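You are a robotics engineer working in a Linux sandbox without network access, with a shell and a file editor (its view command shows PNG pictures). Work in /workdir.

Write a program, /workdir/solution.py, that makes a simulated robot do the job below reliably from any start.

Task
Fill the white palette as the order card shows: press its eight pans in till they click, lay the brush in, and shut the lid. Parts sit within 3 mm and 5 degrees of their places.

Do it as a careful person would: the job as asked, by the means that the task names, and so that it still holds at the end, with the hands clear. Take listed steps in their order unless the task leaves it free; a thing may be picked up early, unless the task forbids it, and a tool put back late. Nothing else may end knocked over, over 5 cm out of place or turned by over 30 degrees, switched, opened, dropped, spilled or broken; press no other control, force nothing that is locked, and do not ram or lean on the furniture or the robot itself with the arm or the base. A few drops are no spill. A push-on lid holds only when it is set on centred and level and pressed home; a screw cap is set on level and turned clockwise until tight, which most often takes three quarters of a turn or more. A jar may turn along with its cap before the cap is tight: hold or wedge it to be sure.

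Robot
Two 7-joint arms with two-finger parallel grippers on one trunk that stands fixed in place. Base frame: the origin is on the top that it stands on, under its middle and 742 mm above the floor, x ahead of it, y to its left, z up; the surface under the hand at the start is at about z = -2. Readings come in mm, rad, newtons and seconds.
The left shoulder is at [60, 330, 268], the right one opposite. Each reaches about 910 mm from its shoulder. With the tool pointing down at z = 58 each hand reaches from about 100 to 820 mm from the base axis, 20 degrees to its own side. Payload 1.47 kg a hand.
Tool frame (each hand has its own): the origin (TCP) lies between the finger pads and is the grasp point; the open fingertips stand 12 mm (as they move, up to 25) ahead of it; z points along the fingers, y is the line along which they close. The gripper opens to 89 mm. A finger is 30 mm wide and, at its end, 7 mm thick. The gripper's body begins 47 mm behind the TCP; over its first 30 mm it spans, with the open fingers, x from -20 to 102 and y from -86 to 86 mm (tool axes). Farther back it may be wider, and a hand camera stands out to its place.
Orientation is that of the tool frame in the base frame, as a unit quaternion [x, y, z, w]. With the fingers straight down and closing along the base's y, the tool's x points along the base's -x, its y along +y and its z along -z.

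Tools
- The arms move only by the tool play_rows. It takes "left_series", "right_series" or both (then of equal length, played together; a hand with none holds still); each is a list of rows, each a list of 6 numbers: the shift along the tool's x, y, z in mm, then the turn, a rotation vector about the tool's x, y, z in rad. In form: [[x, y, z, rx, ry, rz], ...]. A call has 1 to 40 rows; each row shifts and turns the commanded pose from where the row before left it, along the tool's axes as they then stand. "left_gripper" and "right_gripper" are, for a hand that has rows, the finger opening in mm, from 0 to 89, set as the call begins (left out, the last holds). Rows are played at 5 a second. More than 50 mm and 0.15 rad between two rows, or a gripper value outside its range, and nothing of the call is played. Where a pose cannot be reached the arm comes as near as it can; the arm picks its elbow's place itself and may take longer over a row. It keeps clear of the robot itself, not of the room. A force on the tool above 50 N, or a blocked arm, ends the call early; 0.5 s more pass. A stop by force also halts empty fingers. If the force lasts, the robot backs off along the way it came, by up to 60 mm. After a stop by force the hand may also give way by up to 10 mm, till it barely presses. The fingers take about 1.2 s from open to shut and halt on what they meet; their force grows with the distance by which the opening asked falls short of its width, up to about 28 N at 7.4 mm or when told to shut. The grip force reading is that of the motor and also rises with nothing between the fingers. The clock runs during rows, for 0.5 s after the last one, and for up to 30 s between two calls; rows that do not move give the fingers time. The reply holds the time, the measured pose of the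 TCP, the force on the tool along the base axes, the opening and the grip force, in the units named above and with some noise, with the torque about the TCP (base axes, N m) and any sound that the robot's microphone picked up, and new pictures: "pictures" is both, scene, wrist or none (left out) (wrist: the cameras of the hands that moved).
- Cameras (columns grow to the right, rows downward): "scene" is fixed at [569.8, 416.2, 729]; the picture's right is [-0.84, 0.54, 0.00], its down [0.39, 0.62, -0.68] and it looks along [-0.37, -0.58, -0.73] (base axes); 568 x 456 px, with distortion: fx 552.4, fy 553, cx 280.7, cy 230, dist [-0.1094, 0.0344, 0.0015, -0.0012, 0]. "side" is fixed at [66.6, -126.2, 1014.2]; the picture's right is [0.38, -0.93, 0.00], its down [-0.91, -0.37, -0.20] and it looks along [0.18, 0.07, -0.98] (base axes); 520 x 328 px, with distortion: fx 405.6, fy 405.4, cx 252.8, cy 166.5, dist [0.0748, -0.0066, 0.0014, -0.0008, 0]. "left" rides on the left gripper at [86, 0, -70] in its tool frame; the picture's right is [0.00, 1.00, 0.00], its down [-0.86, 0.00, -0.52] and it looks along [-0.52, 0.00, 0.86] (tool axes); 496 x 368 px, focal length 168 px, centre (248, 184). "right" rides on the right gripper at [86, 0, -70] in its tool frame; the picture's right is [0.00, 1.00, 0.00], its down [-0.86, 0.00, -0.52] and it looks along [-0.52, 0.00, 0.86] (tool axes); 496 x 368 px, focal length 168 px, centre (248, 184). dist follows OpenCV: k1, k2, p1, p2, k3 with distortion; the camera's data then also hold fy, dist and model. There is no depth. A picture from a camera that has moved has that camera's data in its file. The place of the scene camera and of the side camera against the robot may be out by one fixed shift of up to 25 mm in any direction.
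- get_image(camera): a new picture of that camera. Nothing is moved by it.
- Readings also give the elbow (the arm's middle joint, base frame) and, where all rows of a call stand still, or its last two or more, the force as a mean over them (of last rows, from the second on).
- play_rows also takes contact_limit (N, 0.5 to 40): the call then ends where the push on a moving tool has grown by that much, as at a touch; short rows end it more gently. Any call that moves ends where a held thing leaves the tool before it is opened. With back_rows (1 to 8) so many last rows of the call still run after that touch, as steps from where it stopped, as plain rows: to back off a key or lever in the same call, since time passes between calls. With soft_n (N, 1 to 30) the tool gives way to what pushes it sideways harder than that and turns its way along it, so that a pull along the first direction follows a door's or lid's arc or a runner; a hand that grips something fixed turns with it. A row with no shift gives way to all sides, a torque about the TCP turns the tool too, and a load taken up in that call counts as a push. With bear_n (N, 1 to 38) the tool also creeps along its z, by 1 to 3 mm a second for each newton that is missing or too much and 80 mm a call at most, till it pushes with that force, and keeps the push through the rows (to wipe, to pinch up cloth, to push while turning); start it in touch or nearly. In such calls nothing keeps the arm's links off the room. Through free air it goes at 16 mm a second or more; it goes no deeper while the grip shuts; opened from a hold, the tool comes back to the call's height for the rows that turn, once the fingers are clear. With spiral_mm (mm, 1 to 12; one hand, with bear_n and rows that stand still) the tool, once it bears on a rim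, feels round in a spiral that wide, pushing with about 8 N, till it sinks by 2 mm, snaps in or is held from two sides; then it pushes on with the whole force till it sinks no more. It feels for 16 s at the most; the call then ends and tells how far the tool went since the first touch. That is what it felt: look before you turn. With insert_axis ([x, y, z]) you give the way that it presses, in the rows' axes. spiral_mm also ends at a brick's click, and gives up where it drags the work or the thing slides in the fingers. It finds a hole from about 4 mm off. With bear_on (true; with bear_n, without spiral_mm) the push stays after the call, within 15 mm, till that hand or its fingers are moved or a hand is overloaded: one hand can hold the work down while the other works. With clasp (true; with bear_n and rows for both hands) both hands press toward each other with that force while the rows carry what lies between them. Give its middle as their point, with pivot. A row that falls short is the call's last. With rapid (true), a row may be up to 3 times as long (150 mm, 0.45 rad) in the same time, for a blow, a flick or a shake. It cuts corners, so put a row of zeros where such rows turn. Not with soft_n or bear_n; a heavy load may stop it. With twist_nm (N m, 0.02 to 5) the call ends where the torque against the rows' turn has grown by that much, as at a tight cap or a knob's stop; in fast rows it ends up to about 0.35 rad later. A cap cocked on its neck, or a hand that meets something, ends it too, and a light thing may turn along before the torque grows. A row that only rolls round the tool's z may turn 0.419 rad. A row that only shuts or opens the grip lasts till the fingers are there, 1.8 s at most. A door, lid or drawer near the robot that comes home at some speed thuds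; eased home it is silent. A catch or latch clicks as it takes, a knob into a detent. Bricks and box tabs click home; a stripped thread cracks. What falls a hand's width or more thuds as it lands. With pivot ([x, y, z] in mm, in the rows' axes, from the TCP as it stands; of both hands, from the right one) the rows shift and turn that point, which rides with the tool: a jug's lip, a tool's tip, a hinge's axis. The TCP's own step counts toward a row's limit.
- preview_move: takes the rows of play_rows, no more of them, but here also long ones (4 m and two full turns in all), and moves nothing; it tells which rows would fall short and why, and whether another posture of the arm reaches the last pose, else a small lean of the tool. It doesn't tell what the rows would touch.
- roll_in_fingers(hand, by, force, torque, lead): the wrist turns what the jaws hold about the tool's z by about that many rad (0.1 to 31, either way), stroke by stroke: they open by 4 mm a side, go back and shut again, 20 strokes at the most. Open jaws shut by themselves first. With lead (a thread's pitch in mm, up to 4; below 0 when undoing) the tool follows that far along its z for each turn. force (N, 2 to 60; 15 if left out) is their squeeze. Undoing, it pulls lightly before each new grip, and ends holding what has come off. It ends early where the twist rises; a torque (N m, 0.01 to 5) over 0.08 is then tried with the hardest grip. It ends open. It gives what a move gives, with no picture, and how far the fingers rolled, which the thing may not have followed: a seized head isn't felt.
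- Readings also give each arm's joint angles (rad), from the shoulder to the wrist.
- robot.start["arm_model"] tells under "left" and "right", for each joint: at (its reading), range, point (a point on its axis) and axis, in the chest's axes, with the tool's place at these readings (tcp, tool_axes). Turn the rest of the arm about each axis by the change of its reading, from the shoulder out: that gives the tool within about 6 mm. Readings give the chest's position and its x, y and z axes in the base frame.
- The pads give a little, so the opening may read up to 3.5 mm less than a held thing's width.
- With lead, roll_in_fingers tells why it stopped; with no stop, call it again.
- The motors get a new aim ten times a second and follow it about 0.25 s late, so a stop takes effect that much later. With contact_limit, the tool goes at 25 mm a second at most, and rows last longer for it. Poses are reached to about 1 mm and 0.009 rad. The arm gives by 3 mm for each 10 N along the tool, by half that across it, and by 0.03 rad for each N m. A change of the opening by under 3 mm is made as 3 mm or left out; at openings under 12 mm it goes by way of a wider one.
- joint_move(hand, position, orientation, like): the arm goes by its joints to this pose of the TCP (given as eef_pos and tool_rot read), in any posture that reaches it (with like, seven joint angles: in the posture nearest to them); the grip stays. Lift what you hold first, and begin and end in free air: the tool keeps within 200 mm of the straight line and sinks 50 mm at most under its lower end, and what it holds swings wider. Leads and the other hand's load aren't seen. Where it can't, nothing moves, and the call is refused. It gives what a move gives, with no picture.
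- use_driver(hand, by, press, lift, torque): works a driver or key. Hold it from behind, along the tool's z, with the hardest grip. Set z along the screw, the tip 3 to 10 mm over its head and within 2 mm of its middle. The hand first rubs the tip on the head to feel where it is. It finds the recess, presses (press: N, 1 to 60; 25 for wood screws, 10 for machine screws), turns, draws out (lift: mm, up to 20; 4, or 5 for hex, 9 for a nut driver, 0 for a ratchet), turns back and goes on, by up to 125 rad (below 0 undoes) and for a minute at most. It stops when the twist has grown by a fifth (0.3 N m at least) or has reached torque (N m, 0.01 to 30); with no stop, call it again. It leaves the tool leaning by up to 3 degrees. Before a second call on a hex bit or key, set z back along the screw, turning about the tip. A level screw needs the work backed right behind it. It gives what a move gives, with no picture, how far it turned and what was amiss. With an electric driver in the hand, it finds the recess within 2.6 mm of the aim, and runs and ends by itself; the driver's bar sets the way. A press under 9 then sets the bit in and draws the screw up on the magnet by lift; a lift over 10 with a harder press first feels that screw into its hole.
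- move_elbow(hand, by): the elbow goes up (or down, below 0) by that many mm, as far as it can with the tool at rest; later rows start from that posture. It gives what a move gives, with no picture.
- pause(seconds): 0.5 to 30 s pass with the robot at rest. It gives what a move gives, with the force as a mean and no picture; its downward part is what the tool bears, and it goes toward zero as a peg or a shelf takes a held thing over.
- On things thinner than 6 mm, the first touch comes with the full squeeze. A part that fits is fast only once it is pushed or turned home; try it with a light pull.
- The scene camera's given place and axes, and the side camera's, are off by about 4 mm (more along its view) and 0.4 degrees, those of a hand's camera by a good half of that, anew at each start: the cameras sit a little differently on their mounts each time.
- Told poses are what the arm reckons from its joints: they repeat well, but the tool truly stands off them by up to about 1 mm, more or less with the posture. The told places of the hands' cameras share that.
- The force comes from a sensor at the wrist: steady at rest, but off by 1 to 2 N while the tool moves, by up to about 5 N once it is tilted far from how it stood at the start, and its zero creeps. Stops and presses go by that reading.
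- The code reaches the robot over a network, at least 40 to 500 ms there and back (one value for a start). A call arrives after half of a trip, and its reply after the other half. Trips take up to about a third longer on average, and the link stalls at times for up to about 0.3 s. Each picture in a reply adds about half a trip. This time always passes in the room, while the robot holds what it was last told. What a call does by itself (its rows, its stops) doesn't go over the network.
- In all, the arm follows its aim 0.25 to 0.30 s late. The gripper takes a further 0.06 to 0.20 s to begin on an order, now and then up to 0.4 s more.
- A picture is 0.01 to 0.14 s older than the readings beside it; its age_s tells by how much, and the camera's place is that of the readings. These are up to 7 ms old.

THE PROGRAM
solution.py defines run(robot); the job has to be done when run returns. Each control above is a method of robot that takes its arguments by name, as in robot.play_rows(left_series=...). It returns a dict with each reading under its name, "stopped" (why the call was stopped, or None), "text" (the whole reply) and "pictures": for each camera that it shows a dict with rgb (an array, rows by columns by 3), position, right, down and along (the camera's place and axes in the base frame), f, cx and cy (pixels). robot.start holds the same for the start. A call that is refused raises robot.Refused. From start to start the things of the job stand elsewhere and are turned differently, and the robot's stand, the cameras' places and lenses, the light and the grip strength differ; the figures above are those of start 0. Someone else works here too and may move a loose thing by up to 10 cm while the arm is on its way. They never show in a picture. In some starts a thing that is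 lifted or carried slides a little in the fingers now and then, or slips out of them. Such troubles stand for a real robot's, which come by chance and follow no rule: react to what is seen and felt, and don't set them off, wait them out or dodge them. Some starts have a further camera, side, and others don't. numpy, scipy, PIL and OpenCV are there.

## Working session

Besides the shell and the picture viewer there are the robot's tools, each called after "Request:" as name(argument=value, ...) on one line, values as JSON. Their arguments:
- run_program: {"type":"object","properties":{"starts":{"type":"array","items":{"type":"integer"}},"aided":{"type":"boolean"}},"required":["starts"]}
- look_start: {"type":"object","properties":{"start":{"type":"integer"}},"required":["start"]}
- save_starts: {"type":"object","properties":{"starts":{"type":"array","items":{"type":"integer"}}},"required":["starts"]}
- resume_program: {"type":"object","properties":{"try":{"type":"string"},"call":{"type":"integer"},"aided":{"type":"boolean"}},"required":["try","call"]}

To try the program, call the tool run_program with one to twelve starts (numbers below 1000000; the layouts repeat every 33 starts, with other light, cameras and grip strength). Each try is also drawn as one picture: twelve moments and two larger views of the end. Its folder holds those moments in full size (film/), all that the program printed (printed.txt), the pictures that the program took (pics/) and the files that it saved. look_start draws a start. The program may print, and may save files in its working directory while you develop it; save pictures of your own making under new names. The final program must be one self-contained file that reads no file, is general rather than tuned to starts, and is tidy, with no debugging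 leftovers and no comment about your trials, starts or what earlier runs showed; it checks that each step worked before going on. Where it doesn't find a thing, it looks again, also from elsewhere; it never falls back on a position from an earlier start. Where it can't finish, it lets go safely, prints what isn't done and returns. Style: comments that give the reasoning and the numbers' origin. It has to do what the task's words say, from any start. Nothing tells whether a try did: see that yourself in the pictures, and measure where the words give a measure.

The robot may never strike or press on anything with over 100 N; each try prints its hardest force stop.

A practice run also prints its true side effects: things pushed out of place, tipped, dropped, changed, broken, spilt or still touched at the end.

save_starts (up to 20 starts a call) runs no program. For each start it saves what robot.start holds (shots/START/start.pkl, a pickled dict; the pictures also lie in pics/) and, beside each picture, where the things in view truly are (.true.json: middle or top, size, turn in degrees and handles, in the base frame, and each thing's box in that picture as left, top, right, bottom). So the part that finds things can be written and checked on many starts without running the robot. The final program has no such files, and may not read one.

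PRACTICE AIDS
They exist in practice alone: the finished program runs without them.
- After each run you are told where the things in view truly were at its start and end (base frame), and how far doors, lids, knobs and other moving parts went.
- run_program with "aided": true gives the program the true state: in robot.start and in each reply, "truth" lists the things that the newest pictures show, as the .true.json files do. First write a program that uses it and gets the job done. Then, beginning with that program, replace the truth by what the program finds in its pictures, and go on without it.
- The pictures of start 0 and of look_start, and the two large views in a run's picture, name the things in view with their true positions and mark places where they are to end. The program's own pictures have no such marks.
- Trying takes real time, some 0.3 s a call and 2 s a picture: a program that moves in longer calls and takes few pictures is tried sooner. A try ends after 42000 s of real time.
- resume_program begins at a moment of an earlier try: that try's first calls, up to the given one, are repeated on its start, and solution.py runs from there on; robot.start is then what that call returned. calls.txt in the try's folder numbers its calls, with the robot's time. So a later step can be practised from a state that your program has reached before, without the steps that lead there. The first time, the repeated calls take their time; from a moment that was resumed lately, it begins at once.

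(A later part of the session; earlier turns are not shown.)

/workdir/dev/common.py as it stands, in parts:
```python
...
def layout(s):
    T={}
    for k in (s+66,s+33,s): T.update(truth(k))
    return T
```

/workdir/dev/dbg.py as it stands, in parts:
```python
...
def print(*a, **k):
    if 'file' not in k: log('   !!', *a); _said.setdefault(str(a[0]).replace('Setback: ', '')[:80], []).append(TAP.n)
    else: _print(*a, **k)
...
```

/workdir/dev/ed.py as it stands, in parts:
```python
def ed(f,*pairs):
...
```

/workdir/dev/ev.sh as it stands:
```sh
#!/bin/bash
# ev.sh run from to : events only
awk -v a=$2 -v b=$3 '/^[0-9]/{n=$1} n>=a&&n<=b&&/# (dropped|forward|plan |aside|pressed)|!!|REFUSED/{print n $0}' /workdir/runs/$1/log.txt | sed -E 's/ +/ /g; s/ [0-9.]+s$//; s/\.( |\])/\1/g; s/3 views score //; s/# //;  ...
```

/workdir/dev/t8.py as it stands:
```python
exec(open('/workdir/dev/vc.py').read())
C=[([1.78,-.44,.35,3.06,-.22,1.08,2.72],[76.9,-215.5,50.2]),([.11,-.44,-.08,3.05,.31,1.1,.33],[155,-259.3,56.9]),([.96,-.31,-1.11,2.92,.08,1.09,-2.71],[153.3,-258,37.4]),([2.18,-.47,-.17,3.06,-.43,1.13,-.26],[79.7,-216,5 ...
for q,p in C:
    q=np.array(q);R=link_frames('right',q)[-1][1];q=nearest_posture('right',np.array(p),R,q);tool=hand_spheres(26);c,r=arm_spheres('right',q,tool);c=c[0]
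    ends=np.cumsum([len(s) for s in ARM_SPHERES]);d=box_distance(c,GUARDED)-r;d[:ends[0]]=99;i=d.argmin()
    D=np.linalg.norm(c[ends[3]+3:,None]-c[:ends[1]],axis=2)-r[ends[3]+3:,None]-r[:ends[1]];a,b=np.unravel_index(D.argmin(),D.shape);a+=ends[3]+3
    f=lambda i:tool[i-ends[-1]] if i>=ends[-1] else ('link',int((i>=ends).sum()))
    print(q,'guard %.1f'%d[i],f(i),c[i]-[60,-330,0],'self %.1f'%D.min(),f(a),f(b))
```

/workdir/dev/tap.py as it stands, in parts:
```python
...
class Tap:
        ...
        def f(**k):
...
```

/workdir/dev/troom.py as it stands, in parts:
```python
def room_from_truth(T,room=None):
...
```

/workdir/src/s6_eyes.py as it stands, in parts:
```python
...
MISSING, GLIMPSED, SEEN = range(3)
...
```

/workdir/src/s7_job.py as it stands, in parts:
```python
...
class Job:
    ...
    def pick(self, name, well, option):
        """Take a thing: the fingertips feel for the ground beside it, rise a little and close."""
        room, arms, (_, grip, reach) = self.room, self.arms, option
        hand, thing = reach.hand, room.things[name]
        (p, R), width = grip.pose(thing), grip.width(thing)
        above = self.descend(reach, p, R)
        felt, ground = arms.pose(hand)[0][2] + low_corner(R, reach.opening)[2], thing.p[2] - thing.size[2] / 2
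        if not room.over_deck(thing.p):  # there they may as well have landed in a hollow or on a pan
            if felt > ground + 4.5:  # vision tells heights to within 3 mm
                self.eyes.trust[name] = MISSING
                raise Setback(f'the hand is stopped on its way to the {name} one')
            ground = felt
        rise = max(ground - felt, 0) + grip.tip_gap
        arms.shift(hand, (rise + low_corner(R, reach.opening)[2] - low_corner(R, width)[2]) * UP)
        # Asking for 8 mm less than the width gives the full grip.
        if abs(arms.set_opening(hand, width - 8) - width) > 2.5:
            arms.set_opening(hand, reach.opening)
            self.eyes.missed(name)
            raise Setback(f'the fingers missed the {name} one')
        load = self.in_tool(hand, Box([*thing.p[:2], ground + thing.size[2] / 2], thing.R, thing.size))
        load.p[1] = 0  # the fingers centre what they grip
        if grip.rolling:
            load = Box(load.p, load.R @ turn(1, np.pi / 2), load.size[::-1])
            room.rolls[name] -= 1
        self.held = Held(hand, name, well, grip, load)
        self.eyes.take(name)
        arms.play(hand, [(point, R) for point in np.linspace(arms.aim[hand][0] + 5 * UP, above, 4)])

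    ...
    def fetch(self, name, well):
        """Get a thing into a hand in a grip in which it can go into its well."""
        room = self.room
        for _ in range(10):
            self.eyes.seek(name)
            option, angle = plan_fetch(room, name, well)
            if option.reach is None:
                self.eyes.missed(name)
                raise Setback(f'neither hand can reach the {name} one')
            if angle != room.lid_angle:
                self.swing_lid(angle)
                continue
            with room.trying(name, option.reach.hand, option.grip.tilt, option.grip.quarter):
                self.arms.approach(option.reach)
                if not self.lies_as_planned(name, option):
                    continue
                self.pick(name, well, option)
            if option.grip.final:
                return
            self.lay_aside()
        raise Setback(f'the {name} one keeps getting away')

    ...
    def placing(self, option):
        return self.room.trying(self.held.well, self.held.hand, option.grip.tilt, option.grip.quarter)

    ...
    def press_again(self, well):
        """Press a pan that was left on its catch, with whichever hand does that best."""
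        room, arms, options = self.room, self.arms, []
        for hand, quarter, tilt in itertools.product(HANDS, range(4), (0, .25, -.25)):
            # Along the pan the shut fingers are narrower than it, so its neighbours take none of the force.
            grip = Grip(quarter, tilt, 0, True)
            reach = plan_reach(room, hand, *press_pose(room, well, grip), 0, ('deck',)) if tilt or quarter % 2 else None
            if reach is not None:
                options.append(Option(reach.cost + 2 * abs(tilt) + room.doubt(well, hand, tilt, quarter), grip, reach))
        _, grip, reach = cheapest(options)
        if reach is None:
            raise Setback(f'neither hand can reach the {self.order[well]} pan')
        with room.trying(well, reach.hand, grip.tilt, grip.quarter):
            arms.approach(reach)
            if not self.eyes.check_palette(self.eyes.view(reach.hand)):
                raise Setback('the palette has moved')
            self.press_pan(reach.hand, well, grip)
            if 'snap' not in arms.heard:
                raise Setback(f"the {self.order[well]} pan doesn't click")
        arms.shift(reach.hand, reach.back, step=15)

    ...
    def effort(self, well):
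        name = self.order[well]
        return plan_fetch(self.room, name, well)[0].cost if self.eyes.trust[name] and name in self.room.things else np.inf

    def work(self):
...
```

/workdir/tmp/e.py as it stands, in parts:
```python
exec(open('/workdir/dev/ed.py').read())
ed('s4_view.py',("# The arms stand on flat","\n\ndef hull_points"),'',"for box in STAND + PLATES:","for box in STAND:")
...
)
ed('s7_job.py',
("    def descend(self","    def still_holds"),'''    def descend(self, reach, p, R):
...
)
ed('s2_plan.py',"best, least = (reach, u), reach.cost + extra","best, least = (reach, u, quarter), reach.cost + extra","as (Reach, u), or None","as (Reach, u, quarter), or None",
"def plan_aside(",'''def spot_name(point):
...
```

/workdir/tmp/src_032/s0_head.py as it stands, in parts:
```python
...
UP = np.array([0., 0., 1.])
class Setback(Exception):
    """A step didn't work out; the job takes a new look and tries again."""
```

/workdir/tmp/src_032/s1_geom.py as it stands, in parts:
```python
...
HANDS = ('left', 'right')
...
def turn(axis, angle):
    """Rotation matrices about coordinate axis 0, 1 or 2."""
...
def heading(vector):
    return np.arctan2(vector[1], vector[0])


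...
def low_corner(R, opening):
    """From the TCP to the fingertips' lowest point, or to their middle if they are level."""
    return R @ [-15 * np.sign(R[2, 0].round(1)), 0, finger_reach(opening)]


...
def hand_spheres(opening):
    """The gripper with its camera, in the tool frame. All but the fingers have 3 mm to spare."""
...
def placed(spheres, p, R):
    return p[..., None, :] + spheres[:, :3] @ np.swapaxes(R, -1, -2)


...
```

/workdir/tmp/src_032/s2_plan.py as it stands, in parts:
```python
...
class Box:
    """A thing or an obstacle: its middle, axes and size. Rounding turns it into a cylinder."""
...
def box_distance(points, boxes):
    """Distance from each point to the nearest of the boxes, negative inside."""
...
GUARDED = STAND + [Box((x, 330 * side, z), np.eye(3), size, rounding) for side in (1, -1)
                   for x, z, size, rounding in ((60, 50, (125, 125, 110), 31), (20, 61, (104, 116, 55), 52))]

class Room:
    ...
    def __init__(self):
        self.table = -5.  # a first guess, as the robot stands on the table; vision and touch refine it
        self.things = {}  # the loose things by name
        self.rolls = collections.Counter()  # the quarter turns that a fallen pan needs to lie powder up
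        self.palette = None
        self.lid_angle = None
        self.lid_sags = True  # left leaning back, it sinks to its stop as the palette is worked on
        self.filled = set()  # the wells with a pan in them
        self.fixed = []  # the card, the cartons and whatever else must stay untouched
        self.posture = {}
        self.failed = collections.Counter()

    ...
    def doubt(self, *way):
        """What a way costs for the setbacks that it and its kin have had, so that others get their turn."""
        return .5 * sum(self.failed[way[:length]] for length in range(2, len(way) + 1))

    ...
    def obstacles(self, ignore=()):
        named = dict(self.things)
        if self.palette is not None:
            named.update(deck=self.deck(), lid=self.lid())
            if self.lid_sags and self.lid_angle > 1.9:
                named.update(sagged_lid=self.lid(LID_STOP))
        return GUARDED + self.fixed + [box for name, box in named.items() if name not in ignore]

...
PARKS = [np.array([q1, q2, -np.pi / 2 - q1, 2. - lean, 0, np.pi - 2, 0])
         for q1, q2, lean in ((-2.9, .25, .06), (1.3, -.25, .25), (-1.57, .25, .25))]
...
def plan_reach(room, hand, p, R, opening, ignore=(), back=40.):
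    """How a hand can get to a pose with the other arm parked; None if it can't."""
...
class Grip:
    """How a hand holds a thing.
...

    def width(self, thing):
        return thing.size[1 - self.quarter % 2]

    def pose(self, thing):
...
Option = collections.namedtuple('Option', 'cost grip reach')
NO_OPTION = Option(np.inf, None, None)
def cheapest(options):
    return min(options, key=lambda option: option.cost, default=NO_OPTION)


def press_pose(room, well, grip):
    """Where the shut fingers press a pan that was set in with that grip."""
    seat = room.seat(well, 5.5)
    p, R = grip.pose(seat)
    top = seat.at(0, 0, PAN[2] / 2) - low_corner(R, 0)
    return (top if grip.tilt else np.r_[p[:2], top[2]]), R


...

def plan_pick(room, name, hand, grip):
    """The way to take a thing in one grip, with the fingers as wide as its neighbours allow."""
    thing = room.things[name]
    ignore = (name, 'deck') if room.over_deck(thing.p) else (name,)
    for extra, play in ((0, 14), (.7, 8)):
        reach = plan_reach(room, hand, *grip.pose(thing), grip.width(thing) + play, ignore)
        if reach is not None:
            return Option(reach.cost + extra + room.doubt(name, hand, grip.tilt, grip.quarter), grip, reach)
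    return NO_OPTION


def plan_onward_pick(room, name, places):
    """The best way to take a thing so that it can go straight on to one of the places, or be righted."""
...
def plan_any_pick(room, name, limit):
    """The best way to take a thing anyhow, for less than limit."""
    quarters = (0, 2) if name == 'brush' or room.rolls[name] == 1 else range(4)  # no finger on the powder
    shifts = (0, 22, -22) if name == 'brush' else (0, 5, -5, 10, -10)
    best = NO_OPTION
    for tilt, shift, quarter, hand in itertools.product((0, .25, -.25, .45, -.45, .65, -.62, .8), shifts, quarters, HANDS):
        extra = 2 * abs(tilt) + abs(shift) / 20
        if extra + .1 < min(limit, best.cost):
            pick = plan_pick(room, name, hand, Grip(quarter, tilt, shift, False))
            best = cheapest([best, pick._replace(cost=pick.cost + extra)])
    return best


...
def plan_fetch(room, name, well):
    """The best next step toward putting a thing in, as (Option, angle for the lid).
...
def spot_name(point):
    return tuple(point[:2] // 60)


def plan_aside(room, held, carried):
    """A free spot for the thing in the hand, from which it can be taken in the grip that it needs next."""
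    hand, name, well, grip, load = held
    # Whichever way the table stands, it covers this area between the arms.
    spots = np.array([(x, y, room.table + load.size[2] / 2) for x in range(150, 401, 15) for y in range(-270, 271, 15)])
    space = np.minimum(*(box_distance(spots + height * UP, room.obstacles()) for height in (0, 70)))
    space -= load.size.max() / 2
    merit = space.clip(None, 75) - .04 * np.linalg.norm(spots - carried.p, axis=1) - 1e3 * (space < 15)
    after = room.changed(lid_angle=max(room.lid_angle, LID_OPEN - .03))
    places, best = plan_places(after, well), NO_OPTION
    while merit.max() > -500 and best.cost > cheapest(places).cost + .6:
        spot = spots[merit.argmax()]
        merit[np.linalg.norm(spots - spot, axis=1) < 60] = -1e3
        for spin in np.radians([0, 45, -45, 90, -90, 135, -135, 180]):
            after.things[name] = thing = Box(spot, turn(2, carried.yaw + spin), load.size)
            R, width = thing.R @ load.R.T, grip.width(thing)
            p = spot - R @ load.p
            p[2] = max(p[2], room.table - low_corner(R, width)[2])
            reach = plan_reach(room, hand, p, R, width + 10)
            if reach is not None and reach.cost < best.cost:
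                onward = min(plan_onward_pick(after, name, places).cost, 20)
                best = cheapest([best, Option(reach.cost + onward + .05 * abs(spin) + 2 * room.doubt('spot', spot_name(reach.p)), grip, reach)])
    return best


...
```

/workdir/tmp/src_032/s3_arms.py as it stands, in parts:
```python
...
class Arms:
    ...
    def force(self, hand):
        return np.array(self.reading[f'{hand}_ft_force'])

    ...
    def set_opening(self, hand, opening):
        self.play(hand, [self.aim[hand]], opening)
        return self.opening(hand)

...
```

```bash
cd /workdir && cat src/s6*
```

```text
# =============================================================================================
# Looking round
# =============================================================================================
CAMERA = np.array([86., 0., -70.])  # in the tool frame
AREA = (-70, -800), (560, 720)  # all of the table that the hands can reach
# The left hand's first round as (x, y, z, yaw, tilt): the card, then the table from its middle outward.
TOUR = [(330, 110, 230, -2.95, -.7), (250, 120, 250, -np.pi / 2, 0), (310, 340, 250, -np.pi / 2, 0),
        (200, 520, 250, np.pi / 2, 0)]
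MISSING, GLIMPSED, SEEN = range(3)
LEAST_SCORE = .35  # things in plain view score 0.5 to 0.85, and the bare table nothing


def card_block(face, width=CARD_WIDTH):
    return Box(face.at(0, CARD_LENGTH / 2, -75), face.R, (width, CARD_LENGTH, 150))


class Eyes:
    """Takes pictures with the hand cameras and keeps the room up to date with what they show."""

    def __init__(self, robot, arms, room):
        self.robot, self.arms, self.room = robot, arms, room
        self.offset, self.table_colour = {}, {}
        # The loose things, look-alikes first: the brush has the colour of one pan, its stand of another.
        self.trust = dict.fromkeys(['brush', 'stand', *PAN_COLOURS], MISSING)
        self.taken = set()  # those in a hand or in their place
        self.dropped = set()  # the pans that may lie any way up
        self.misses, self.mirages = [], []
        self.palette_lost = False
        self.rng = np.random.default_rng(0)

    def shoot(self, hand):
        picture = self.robot.get_image(camera=hand)['pictures'][hand]
        return picture, self.arms.pose(hand), self.arms.opening(hand), self.room.posture

    def view(self, hand, shot=None):
        view = View(*(shot or self.shoot(hand)), self.offset[hand])
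        label(view, table_colour(view, self.room, self.table_colour[hand]))
        return view

    def tour(self, hand, shift):
        """One hand's round of views, which also tell how its camera sits and sees the table."""
        shots, side = [], SIDE[hand]
        self.arms.park(OTHER[hand])
        for *p, yaw, tilt in TOUR:
            pose = (p + shift) * [1, side, 1], pointing_down(yaw * side, tilt)
            found = best_posture(self.room, hand, *pose, hand_spheres(89))
            if found is not None:
                self.arms.travel(hand, found[0])
                shots.append(self.shoot(hand))
        if not shots:
            raise Setback(f'the {hand} hand gets no view of the table')
        views = [View(*shot, np.zeros(3)) for shot in shots]
        errors, shares = map(np.array, zip(*map(camera_error, views)))
        self.offset[hand] = np.median(errors[shares >= .8 * shares.max()], 0)
        self.table_colour[hand] = table_colour(min(views, key=lambda view: np.hypot(*view.p[:2])), self.room)
        return [self.view(hand, shot) for shot in shots]

    def survey(self, shift):
        """Find everything; returns the colours that the card asks for."""
        room, arms = self.room, self.arms
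        for hand in HANDS:
            if arms.pose(hand)[0][2] < 315:  # the card, the tallest thing, ends at 265
                arms.move(hand, np.r_[arms.aim[hand][0][:2], 320], step=45)
        # Till they are found, the card may lean anywhere ahead, and cartons or the lid stand anywhere.
        room.fixed = [card_block(card_at(400, 0), 900), Box((300, 0, 50), np.eye(3), (900, 1800, 130))]
        inner_first = sorted(HANDS, key=lambda hand: SIDE[hand] * arms.pose(hand)[0][1])
        views = [view for hand in inner_first for view in self.tour(hand, shift)]
        if not self.refind_palette(views, *AREA):
            raise Setback("the palette isn't in sight")
        room.lid_angle = find_lid_angle(views, room)
        score, face = find_card([view for view in views if view.R[0, 2] > .3], room.table)
        order = read_card(views, face) if score > .4 else None  # the card scores 1 or more
        if order is None:
            raise Setback("the order card isn't in sight")
        room.fixed = [card_block(face)] + find_cartons(views, room.table, (250, -900), (720, 900))
        self.notice(views, *AREA, 1.5)
        return order

    def refind_palette(self, views, low, high, hidden=()):
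        score, rough = find_palette(TopView(views, self.room.table + DECK[2], low, high, 3., hidden), self.room.filled)
        return score > .35 and self.refit_palette(views, rough, hidden)

    def refit_palette(self, views, rough, hidden):
        palette = fit_palette(views, self.room, rough, hidden)
        if palette is not None:
            self.room.palette, self.room.table = palette, palette.p[2]
        return palette is not None

    def check_palette(self, view, hidden=()):
        """Measure the palette anew; False if it isn't where it was, so that plans have to change."""
        old = self.room.palette
        if not (self.refit_palette([view], old, [*hidden, *lid_frame(self.room)])
                or self.refind_palette([view], old.p[:2] - 240, old.p[:2] + 240, hidden)):
            self.palette_lost = True
            raise Setback("the palette isn't where it was")
        new = self.room.palette
        return np.linalg.norm(new.p - old.p) + 100 * abs(wrap(new.yaw - old.yaw)) < 12

    def check_lid(self, hand):
        """Measure the lid from right above its edge, and the palette if the hand leaves enough of it in view."""
        room, view = self.room, self.view(hand)
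        self.refit_palette([view], room.palette, lid_frame(room))
        angle = find_lid_angle([view], room)
        self.palette_lost = abs(angle - room.lid_angle) > .3  # it may have sagged by 0.16, and views err by 0.1
        if self.palette_lost:
            raise Setback("the lid isn't where it should be")
        room.lid_angle = angle

    def seek_palette(self):
        """Find the palette and its lid anew, from two sides at least."""
        room, views = self.room, []
        for _ in range(6):
            views += self.look_at(room.palette.at(*self.rng.uniform(-40, 40, 2) + [0, 40], 40), (220, 290))
            if len(views) > 1 and (self.refit_palette(views, room.palette, lid_frame(room))
                                   or self.refind_palette(views, *AREA)):
                room.lid_angle, self.palette_lost = find_lid_angle(views, room), False
                return
        raise Setback("the palette isn't in sight")

    def notice(self, views, low, high, step):
        """Bring the loose things up to date. One that is missing stays an obstacle where it was."""
        room, (low, high) = self.room, np.clip([low, high], *AREA)
        top = TopView(views, room.table + 9, low, high + step, step, [room.deck(12), *lid_frame(room), *room.fixed])
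        for mirage in self.mirages:
            top.hide(mirage)
        for name in [name for name in self.trust if name not in self.taken | self.dropped]:
            old, score = room.things.get(name), 0
            if old is not None and top.sees(old) > .5:
                score, thing = find_thing(top, name, old)
                if score < LEAST_SCORE * top.sees(old) ** 3:
                    self.trust[name] = MISSING
            # What only one view shows at a new place may be a reflection.
            confirmed = score >= LEAST_SCORE or len(views) > 1
            if score < LEAST_SCORE and self.trust[name] != SEEN:
                (score, thing), old = find_thing(top, name), None
                score *= name != 'white' or not self.dropped or shows_white(views, thing)
            if score >= LEAST_SCORE:
                trust = SEEN if confirmed and score > .45 and top.sees(thing) > .95 else GLIMPSED
                # A glimpse is no reason to doubt a good look, unless it shows that the thing has shifted.
                shifted = old is not None and np.linalg.norm(thing.p - old.p) > 12
                if trust >= self.trust[name] + (old is None) or shifted:
                    room.things[name], self.trust[name] = thing, trust
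            if name not in PAN_COLOURS and self.trust[name]:
                top.hide(room.things[name])

    def take(self, name):
        del self.room.things[name]
        self.taken.add(name)

    def put(self, name, thing, trust):
        if trust == MISSING and name in PAN_COLOURS:
            self.dropped.add(name)
        self.room.things[name], self.trust[name] = thing, MISSING if name in self.dropped else trust
        self.taken.discard(name)

    def missed(self, name):
        """A thing couldn't be had where it seemed to lie; the third time, that was something else."""
        thing, self.trust[name] = self.room.things[name], MISSING
        self.misses.append(thing)
        if sum(np.linalg.norm(thing.p - miss.p) < 15 for miss in self.misses) > 2:
            self.mirages.append(thing)

    def glance(self, view):
        middle = (view.p + view.origin)[:2] / 2
        self.notice([view], middle - 190, middle + 190, 1.2)

    def inspect(self, name, hand):
        """Look at a thing from right above it."""
        view = self.view(hand)
        self.glance(view)
        thing = self.room.things[name]
        # A pan's rim gleams by 0.3 or more, the edge of a black patch of something else by under 0.1.
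        if name == 'black' and self.trust[name] and name not in self.dropped and rim_gleam(view, thing) < .18:
            self.trust[name] = MISSING
            self.mirages.append(thing)

    def brush_on_deck(self, view):
        """The brush if it lies on the palette, else None."""
        room = self.room
        hidden = [room.seat(well) for well in room.filled] + lid_frame(room)
        top = TopView([view], room.table + 13, room.palette.p[:2] - 150, room.palette.p[:2] + 150, 1., hidden)
        score, brush = find_thing(top, 'brush', on_table=False)
        return brush if score > LEAST_SCORE and room.over_deck(brush.p) else None

    def look_at(self, point, heights=(170, 250), side=(0, 0, 0)):
        """A list with a new view of a point, from that side if possible; empty if no hand can get one."""
        room, rng = self.room, self.rng
        blinds = STAND + room.fixed + lid_frame(room)
        blinds += [Box(SHOULDER[hand] * [1, 1, .6], np.eye(3), (100, 100, 320), 50) for hand in HANDS]
        options = []
        for _ in range(150):
            R = pointing_down(rng.uniform(-np.pi, np.pi))
            # These directions lie in the sharp part of the picture, ahead of the fingers.
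            camera = point + rng.uniform(*heights) * R @ [rng.uniform(.1, .55), rng.uniform(-.7, .7), -1]
            hidden = (box_distance(np.linspace(point + 22 * RING[::2], camera, 35), blinds) < 1).any(0).mean()
            distance = np.linalg.norm(camera - point)
            options.append((hidden + distance / 600 - (camera - point) @ side / distance / 2, camera - R @ CAMERA, R))
        for _, p, R in sorted(options, key=lambda option: option[0]):
            for hand in sorted(HANDS, key=lambda hand: np.linalg.norm(self.arms.pose(hand)[0] - p)):
                reach = plan_reach(room, hand, p + R[:, 2], R, self.arms.opening(hand), back=1.)
                # Folded as far as it goes, an arm is often refused for being too near itself.
                if reach is not None and reach.cost < .7 and reach.posture[3] < 3.1:
                    self.arms.approach(reach)
                    return [self.view(hand)]
        return []

    def examine(self, name, place):
        """Look for a dropped pan round a place from three sides, then closely for how it lies."""
        room, pan, all_views = self.room, Box(place, np.eye(3), PAN), []
        for half, heights in ((170, (170, 220)), (45, (110, 170))):
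            sides = pan.R[:, 0], pan.R[:, 1], -pan.R[:, 0]
            views = [view for side in sides for view in self.look_at(pan.p, heights, side)]
            if not views:
                return
            all_views += views
            area = pan.p[:2] - half, pan.p[:2] + half
            self.notice(views, pan.p[:2] - 200, pan.p[:2] + 200, 1.2)
            others = [Box(box.p, box.R, box.size + 2) for other, box in room.things.items() if self.trust[other]]
            score, pan = find_dropped_pan(views, room, name, *area, others + self.mirages + room.fixed)
            # The table and the palette's lines score up to 0.09, a pan mostly over 0.25.
            if score < .11 or (pan.p[:2].clip(*AREA) != pan.p[:2]).any():
                return
            room.things[name] = pan
        flat = pan.size[2] == PAN[2]
        if flat and self.trust['white'] != SEEN and not faces_forward(views, pan, name) and shows_white(all_views, pan):
            name = 'white'  # it isn't the one that was sought
        forward = faces_forward(all_views if flat else views, pan, name)
        room.things[name] = Box(pan.p, pan.R @ turn(2, np.pi * (not forward)), pan.size)
        room.rolls[name], self.trust[name] = 2 * (not forward) if flat else 1, SEEN
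        if not room.rolls[name] and not room.over_deck(pan.p):
            self.dropped.discard(name)

    def peer(self, name, place):
        """Look for a thing round a place. A glimpse of it counts if a second look bears it out."""
        room = self.room
        for second in (False, True):
            for view in self.look_at(place):
                self.glance(view)
                brush = self.brush_on_deck(view) if name == 'brush' and not self.trust[name] else None
                if brush is not None:
                    self.put(name, brush, SEEN)
            if self.trust[name] != GLIMPSED:
                return
            if second:
                self.trust[name] = SEEN if np.linalg.norm(room.things[name].p - place) < 15 else MISSING
            place = room.things[name].p

    def seek(self, name):
        """Make sure of where a thing is: look where it was, where things hide, then everywhere."""
        room = self.room
        nooks = [room.palette.at(u, 95, 0)[:2] for u in (-70, 70)]
        nooks += [(x, y * side) for side in (1, -1) for x, y in ((-10, 420), (10, 170))]
        rest = [(x, y * side) for side in (1, -1) for x, y in ((180, 90), (370, 90), (370, 300), (180, 300),
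                                                               (130, 500), (330, 500), (230, 670))]
        places = [np.r_[xy, room.table + 9] for xy in nooks + rest]
        if name in room.things:
            last = room.things[name].p
            places = [last, last] + sorted(places, key=lambda place: np.linalg.norm(place - last))
        while self.trust[name] != SEEN and places:
            (self.examine if name in self.dropped else self.peer)(name, places.pop(0))
        if self.trust[name] != SEEN:
            # The next search takes nothing for granted and, for a pan, goes by the other sign.
            self.misses, self.mirages = [], []
            self.dropped ^= {name} & set(PAN_COLOURS)
            room.rolls[name] = 0
            raise Setback(f"the {name} one isn't to be found")
```

```bash
cd /workdir && ls runs | tail -30; dev/ev.sh 034_start207 | tail -40 | cut -c1-200; ls runs/034_start207/pics | tail -20; cat dev/show.py; grep -o '"name": "[^"]*brush[^}]*}' -r shots/0/pics/*.json | head -3
```

```text
031_start177
031_start178
031_start179
031_start181
032_start184
032_start186
032_start187
032_start188
032_start189
032_start192
032_start193
032_start194
032_start195
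032_start196
033_start187
033_start192
033_start193
033_start194
033_start20
034_start187
034_start198
034_start199
034_start201
034_start202
034_start204
034_start207
034_start209
035_start207
036_start207
037_start207
317_right.json
317_right.png
339_right.json
339_right.png
346_right.json
346_right.png
352_right.json
352_right.png
357_right.json
357_right.png
359_right.json
359_right.png
367_right.json
367_right.png
374_right.json
374_right.png
384_right.json
384_right.png
394_right.json
394_right.png
import sys; sys.path.insert(0,"/workdir/dev")
from common import *
ims=[]
for a in sys.argv[1:]:
    if '_' in a: S={p['n']:p for p in shots(a) if p['cam'] in('left','right')};continue
    im=S[int(a)]['rgb'].copy();cv2.putText(im,a,(3,14),0,.5,(255,0,0),1);ims.append(im)
save('/workdir/tmp/a.png',tile(ims,min(len(ims),3 if len(ims)!=4 else 2)))
shots/0/pics/000_left.true.json:"name": "double brush", "centre": [52.0, -118.0, 4.0], "size": [128.0, 12.0, 12.0], "yaw": 77.0, "tilt": 0, "foot_top_z": [-2.0, 10.0]}
shots/0/pics/000_left.true.json:"name": "carton of brushes", "centre": [494.0, -601.0, 43.0], "size": [190.0, 150.0, 90.0], "yaw": -84.0, "tilt": 0, "foot_top_z": [-2.0, 88.0], "box": [0, 103, 54, 192]}
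shots/0/pics/000_left.true.json:"name": "brush stand", "centre": [223.0, -469.0, 6.0], "size": [70.0, 36.0, 15.0], "yaw": -5.0, "tilt": 0, "foot_top_z": [-2.0, 13.0]}
```

```bash
cd /workdir && python dev/show.py 034_start207 339 357 367 394
```

```text
Traceback (most recent call last):
  File "/workdir/dev/show.py", line 6, in <module>
    im=S[int(a)]['rgb'].copy();cv2.putText(im,a,(3,14),0,.5,(255,0,0),1);ims.append(im)
       ~^^^^^^^^
KeyError: 339
```

View /workdir/tmp/a.png

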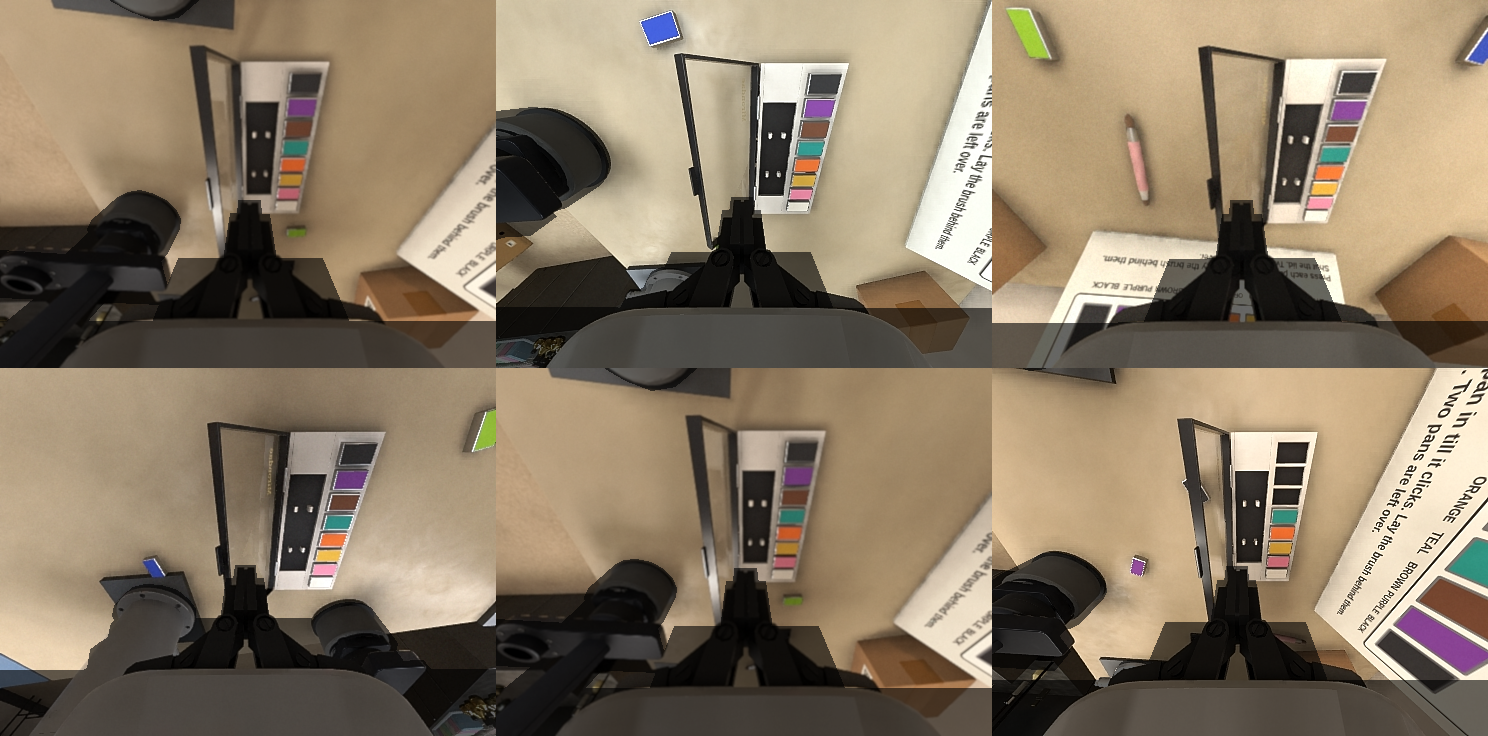

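```bash
cd /workdir && python -c "
import cv2,numpy as np
I=[cv2.imread('runs/034_start207/pics/%d_right.png'%n) for n in (339,357,367,394)]
cv2.imwrite('tmp/a.png',cv2.resize(np.vstack([np.hstack(I[:2]),np.hstack(I[2:])]),None,fx=1.4,fy=1.4,interpolation=cv2.INTER_CUBIC))"; cat dev/ev.sh dev/lg.sh
```

```text
#!/bin/bash
# ev.sh run from to : events only
awk -v a=$2 -v b=$3 '/^[0-9]/{n=$1} n>=a&&n<=b&&/# (dropped|forward|plan |aside|pressed)|!!|REFUSED/{print n $0}' /workdir/runs/$1/log.txt | sed -E 's/ +/ /g; s/ [0-9.]+s$//; s/\.( |\])/\1/g; s/3 views score //; s/# //; s/dropped /D /; s/ lid [0-9]+//; s/Setback: //; s/\[ /[/g; s/ open[0-9]+//' | cut -c1-${4:-110}
#!/bin/bash
# lg.sh run from to
awk -v a=$2 -v b=$3 '/^[0-9]/{n=$1} n>=a&&n<=b' /workdir/runs/$1/log.txt | sed -E 's/ F \[-?[01]\.[0-9], -?[01]\.[0-9], -?[01]\.[0-9]\]//; s/[a-z_]*\/(fetch|approach)\///g; s/set_pan\///' | uniq | cut -c1-${4:-150}
```

View /workdir/tmp/a.png

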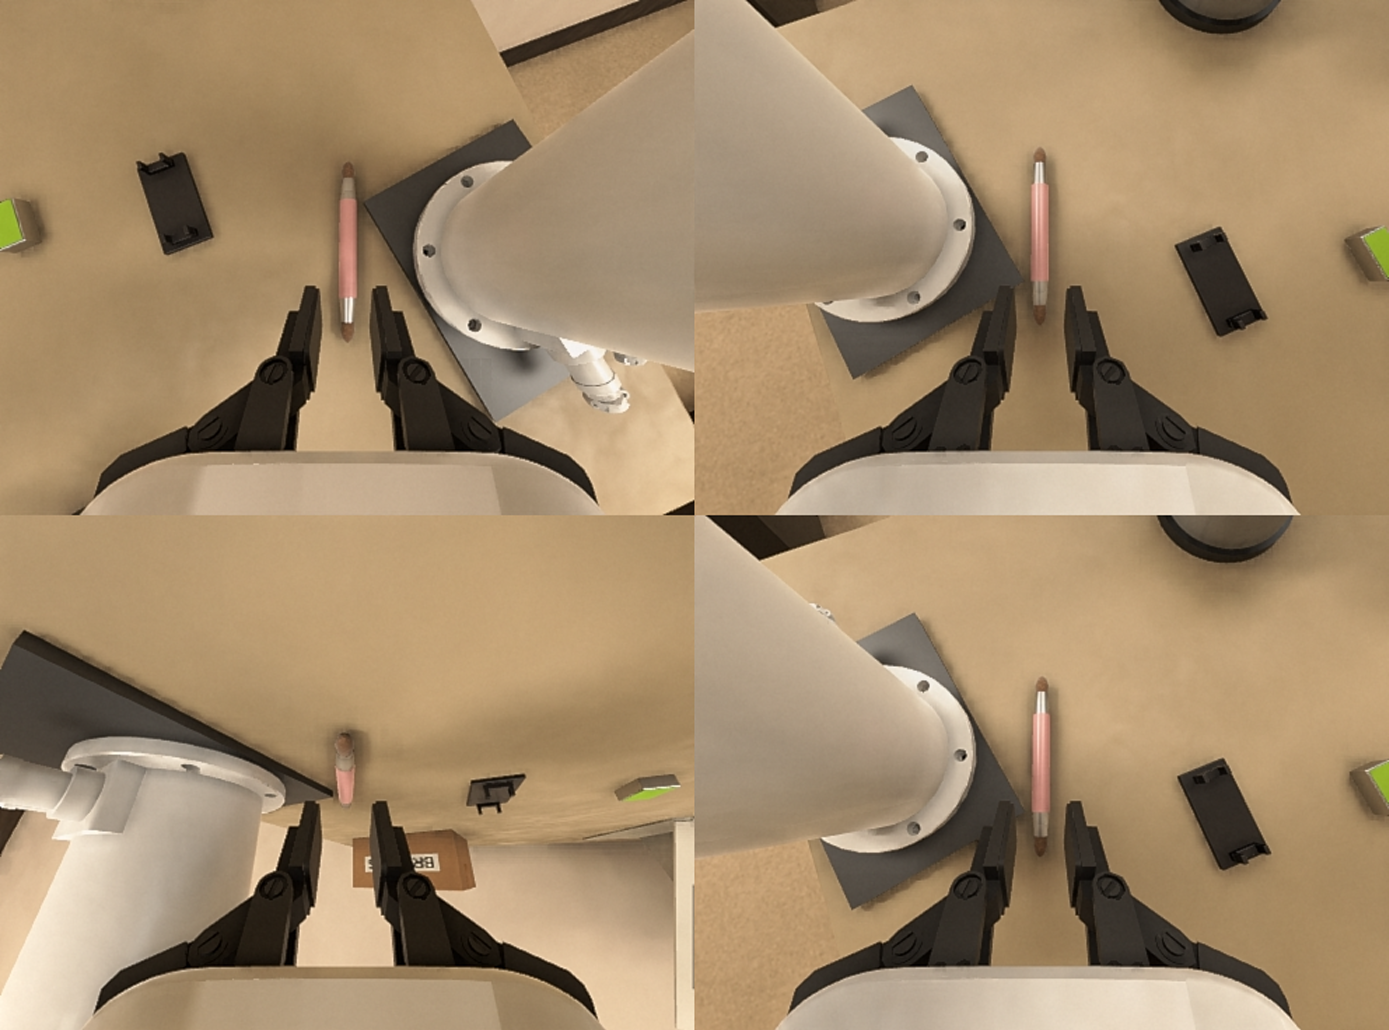

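```bash
cd /workdir && cp -r src tmp/src_037 && python - <<'E'
exec(open('/workdir/dev/ed.py').read())
ed('s2_plan.py',"(20, 61, (104, 116, 55), 52))]","(56, 61, (176, 124, 55), 60))]")
E
python dev/t8.py; cat > dev/t12.py <<'E'
exec(open('/workdir/dev/vc.py').read())
room=room_from_truth(layout(9));room.posture={h:PARKS[0] for h in HANDS}
b=room.things['brush'];print(b.p,np.degrees(b.yaw))
room.things={'brush':b}
for tilt in (0,.25,-.25,.45,-.45,.65,-.62,.8,.95):
    o=[]
    for shift in (0,22,-22,30,-30,36,-36,42,-42,50,-50):
        for q in (0,2):
            for h in HANDS:
                g=Grip(q,tilt,shift,False);p=plan_pick(room,'brush',h,g)
                if p.reach:
                    t=hand_spheres(p.reach.opening);o.append('%d,q%d,%s:%.1f(g%.0f)'%(shift,q,h[0],p.cost,(box_distance(placed(t,*g.pose(b)),GUARDED)-t[:,3]).min()))
    print(tilt,*o)
E
python dev/t12.py
```

```text
[ 1.76 -0.42  0.37  3.07 -0.22  1.05  2.72] guard 10.2 [  0.    40.   -43.85  20.  ] [-25.94  92.72  85.03] self 27.4 [  0.    40.   -43.85  20.  ] ('link', 0)
[ 0.11 -0.46 -0.06  3.06  0.33  1.1   0.33] guard -2.3 [  0.    40.   -43.85  20.  ] [98.19 23.38 92.58] self 32.7 [  0.    40.   -43.85  20.  ] ('link', 0)
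[ 1.01 -0.27 -1.12  2.97  0.14  1.02 -2.74] guard -0.9 [  0.   -40.   -43.85  20.  ] [100.66  21.69  68.01] self 34.7 [  0.   -40.   -43.85  20.  ] ('link', 0)
[ 2.16 -0.5  -0.18  3.09 -0.45  1.12 -0.27] guard 9.8 [  0.   -40.   -43.85  20.  ] [-22.27  92.33  89.24] self 26.4 [  0.   -40.   -43.85  20.  ] ('link', 0)
[ 0.36 -0.41 -0.39  3.04  0.2   1.06 -2.73] guard -0.3 [  0.   -40.   -43.85  20.  ] [101.44  21.05  87.43] self 34.8 [  0.   -40.   -43.85  20.  ] ('link', 0)
[ 1.09 -0.27  1.12  3.   -0.15  0.98  2.76] guard 9.7 [  0.    40.   -43.85  20.  ] [-24.01  92.21  62.93] self 27.9 [  0.    40.   -43.85  20.  ] ('link', 0)
[ 116. -238.    3.] -29.999999999999993
0
0.25
-0.25
0.45
-0.45 -42,q2,r:2.5(g6) -50,q2,r:1.6(g10)
0.65 22,q0,r:1.6(g2) 30,q0,r:0.6(g6) 36,q0,r:0.3(g9) 42,q0,r:0.2(g12) 42,q2,r:2.9(g0) 50,q0,l:2.2(g16) 50,q0,r:0.2(g16) 50,q2,l:1.4(g4) 50,q2,r:1.1(g4)
-0.62 -22,q2,r:2.1(g1) -30,q2,r:0.8(g5) -36,q2,r:0.3(g8) -42,q2,r:0.1(g11) -50,q0,l:1.2(g3) -50,q0,r:1.2(g3) -50,q2,l:1.7(g15) -50,q2,r:0.0(g15)
0.8 22,q0,r:1.6(g6) 30,q0,r:1.3(g10) 36,q0,l:3.8(g15) 36,q0,r:1.5(g13) 36,q2,r:3.8(g2) 42,q0,l:2.4(g16) 42,q0,r:1.6(g16) 50,q0,l:1.7(g20)
0.95 0,q0,r:3.9(g1) 22,q0,r:1.5(g10) 30,q0,l:3.4(g16) 30,q0,r:1.3(g14) 30,q2,r:2.9(g1) 36,q0,r:1.2(g17) 36,q2,r:1.8(g5) 42,q0,r:1.2(g20) 42,q2,r:1.1(g10) 50,q0,r:1.1(g25) 50,q2,r:1.0(g15)
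```

```bash
cd /workdir && python - <<'E'
exec(open('/workdir/dev/ed.py').read())
ed('s2_plan.py',"(56, 61, (176, 124, 55), 60))]","(56, 61, (176, 136, 55), 66))]",
"""        self.posture = {}
""","""        self.bumps = []  # where fingertips came down on something that no picture had shown
        self.posture = {}
""",
"""    def width(self, thing):""","""    def key(self):
        return self.tilt, self.quarter, self.shift

    def width(self, thing):""",
"room.doubt(well, hand, tilt, quarter), grip, reach))\n    return options","room.doubt(well, hand, *grip.key()), grip, reach))\n    return options",
"""            return Option(reach.cost + extra + room.doubt(name, hand, grip.tilt, grip.quarter), grip, reach)
""","""            tips = np.array([tip.p for tip in fingertips(reach.p, reach.R, reach.opening)])
            extra += 2.5 * max(1 - box_distance(tips, room.bumps).min() / 15, 0)
            return Option(reach.cost + extra + room.doubt(name, hand, *grip.key()), grip, reach)
""",
"""def plan_pick(room, name, hand, grip):""","""def fingertips(p, R, opening):
    \"\"\"The two upright strips through which the fingertips come down at a pose.\"\"\"
    level = turn(2, heading(R[:, 1]) - np.pi / 2)
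    return [Box(p + low_corner(R, opening) + side * (opening / 2 + 3.5) * R[:, 1], level, (30, 7, 60))
            for side in (1, -1)]


def plan_pick(room, name, hand, grip):""",
"""    shifts = (0, 22, -22) if name == 'brush' else (0, 5, -5, 10, -10)
    best = NO_OPTION
    for tilt, shift, quarter, hand in itertools.product((0, .25, -.25, .45, -.45, .65, -.62, .8), shifts, quarters, HANDS):
""","""    shifts = (0, 20, -20, 30, -30, 42, -42) if name == 'brush' else (0, 5, -5, 10, -10)
    tilts = 0, .25, -.25, .45, -.45, .65, -.62, .8
    best = NO_OPTION
    for tilt, shift, quarter, hand in itertools.product(tilts, shifts, quarters, HANDS):
""",
"""    space = np.minimum(*(box_distance(spots + height * UP, room.obstacles()) for height in (0, 70)))""",
"""    space = np.minimum(*(box_distance(spots + height * UP, room.obstacles() + room.bumps) for height in (0, 70)))""",
"""                onward = min(plan_onward_pick(after, name, places).cost, 20)
                best = cheapest([best, Option(reach.cost + onward + .05 * abs(spin) + 2 * room.doubt('spot', spot_name(reach.p)), grip, reach)])
""","""                cost = reach.cost + min(plan_onward_pick(after, name, places).cost, 20) + .05 * abs(spin)
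                best = cheapest([best, Option(cost + 2 * room.doubt('spot', spot_name(reach.p)), grip, reach)])
""")
ed('s7_job.py',"""                self.eyes.trust[name] = MISSING
                raise Setback(f'the hand is stopped""","""                self.eyes.trust[name] = MISSING
                room.bumps += fingertips(*arms.pose(hand), reach.opening)
                raise Setback(f'the hand is stopped""",
"""        # Asking for 8 mm less than the width gives the full grip.
        if abs(arms.set_opening(hand, width - 8) - width) > 2.5:""","""        # Asking for 8 mm less than the width gives the full grip, under which the pads give a little.
        if not -4 < arms.set_opening(hand, width - 8) - width < 2.5:""",
"option.reach.hand, option.grip.tilt, option.grip.quarter)","option.reach.hand, *option.grip.key())",
"self.held.hand, option.grip.tilt, option.grip.quarter)","self.held.hand, *option.grip.key())",
"""        for hand, quarter, tilt in itertools.product(HANDS, range(4), (0, .25, -.25)):
            # Along the pan the shut fingers are narrower than it, so its neighbours take none of the force.
            grip = Grip(quarter, tilt, 0, True)
            reach = plan_reach(room, hand, *press_pose(room, well, grip), 0, ('deck',)) if tilt or quarter % 2 else None
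            if reach is not None:
                options.append(Option(reach.cost + 2 * abs(tilt) + room.doubt(well, hand, tilt, quarter), grip, reach))
""","""        for hand, quarter, tilt in itertools.product(HANDS, range(4), (0, .25, -.25)):
            # Along the pan the shut fingers are narrower than it, so its neighbours take none of the force.
            grip = Grip(quarter, tilt, 0, True)
            reach = plan_reach(room, hand, *press_pose(room, well, grip), 0, ('deck',)) if tilt or quarter % 2 else None
            if reach is not None:
                options.append(Option(reach.cost + 2 * abs(tilt) + room.doubt(well, hand, *grip.key()), grip, reach))
""",
"reach.hand, grip.tilt, grip.quarter)","reach.hand, *grip.key())",
"""        return plan_fetch(self.room, name, well)[0].cost if self.eyes.trust[name] and name in self.room.things else np.inf
""","""        located = self.eyes.trust[name] and name in self.room.things
        return plan_fetch(self.room, name, well)[0].cost if located else np.inf
""")
E
python dev/t12.py; dev/feas.sh > tmp/feas_new.txt 2>&1; diff tmp/feas_old.txt tmp/feas_new.txt | grep '^[<>]' | cut -c1-200
```

```text
[ 116. -238.    3.] -29.999999999999993
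0
0.25
-0.25
0.45
-0.45 -42,q2,r:3.7(g1) -50,q2,r:2.2(g5)
0.65 30,q0,r:2.0(g0) 36,q0,r:1.2(g3) 42,q0,r:0.6(g6) 50,q0,l:2.2(g11) 50,q0,r:0.3(g11) 50,q2,l:1.4(g4) 50,q2,r:1.2(g4)
-0.62 -30,q2,r:2.2(g2) -36,q2,r:1.3(g2) -42,q2,r:0.7(g5) -50,q0,l:1.2(g3) -50,q0,r:1.2(g3) -50,q2,l:1.7(g10) -50,q2,r:0.1(g10)
0.8 22,q0,r:3.0(g0) 30,q0,r:2.1(g4) 36,q0,l:3.8(g10) 36,q0,r:1.8(g7) 36,q2,r:3.9(g1) 42,q0,l:2.4(g11) 42,q0,r:1.6(g11) 50,q0,l:1.7(g15)
0.95 22,q0,r:2.3(g4) 30,q0,l:3.4(g11) 30,q0,r:1.5(g8) 30,q2,r:3.0(g1) 36,q0,r:1.2(g12) 36,q2,r:1.8(g5) 42,q0,r:1.2(g15) 42,q2,r:1.1(g10) 50,q0,r:1.1(g20) 50,q2,r:1.0(g14)
< 5 bla:l2.8t-0.45*-5 lid100(0.2,0) ora:r2.1t-0.25*-5 whi:r1.7t0.60 bru:r3.5t-0.45*0 lid126(0.0,0)
> 5 bla:l2.8t-0.45*-5 lid100(0.2,0) ora:r2.1t-0.25*-5 whi:l2.1t0.60 bru:r3.5t-0.45*0 lid126(0.0,0)
< 7 gol:l2.2t0.45*0 lid100(0.2,0) pur:r1.3t0.45 bla:r1.4t0.60 lid126(0.0,0)
> 7 gol:l2.2t0.45*0 lid100(0.2,0) pur:r1.3t0.45 bla:r1.5t0.60 lid126(0.0,0)
< 9 bru:r5.4t0.65*22
> 9 bru:r5.5t-0.62*-42
< 14 lid100(0.2,0) pin:l1.2 bro:r2.4t-0.45*-5 lid126(0.0,0)
> 14 lid100(0.2,0) pin:l1.2 bro:r3.0t-0.45*-10 lid126(0.0,0)
< 20 lid100(0.2,0) pin:l1.9t-0.25*0 bla:l3.3t-0.45*-10 whi:r3.2t-0.25*-5 lid126(0.0,0)
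> 20 lid100(0.2,0) pin:l1.9t-0.25*0 bla:l3.2t-0.45*-10 whi:r3.2t-0.25*-5 lid126(0.0,0)
< 29 lid100(0.2,0) ora:l1.6*-5 bru:r3.7*22 lid126(0.0,0)
> 29 lid100(0.2,0) ora:l1.6*-5 bru:r3.6*20 lid126(0.0,0)
```

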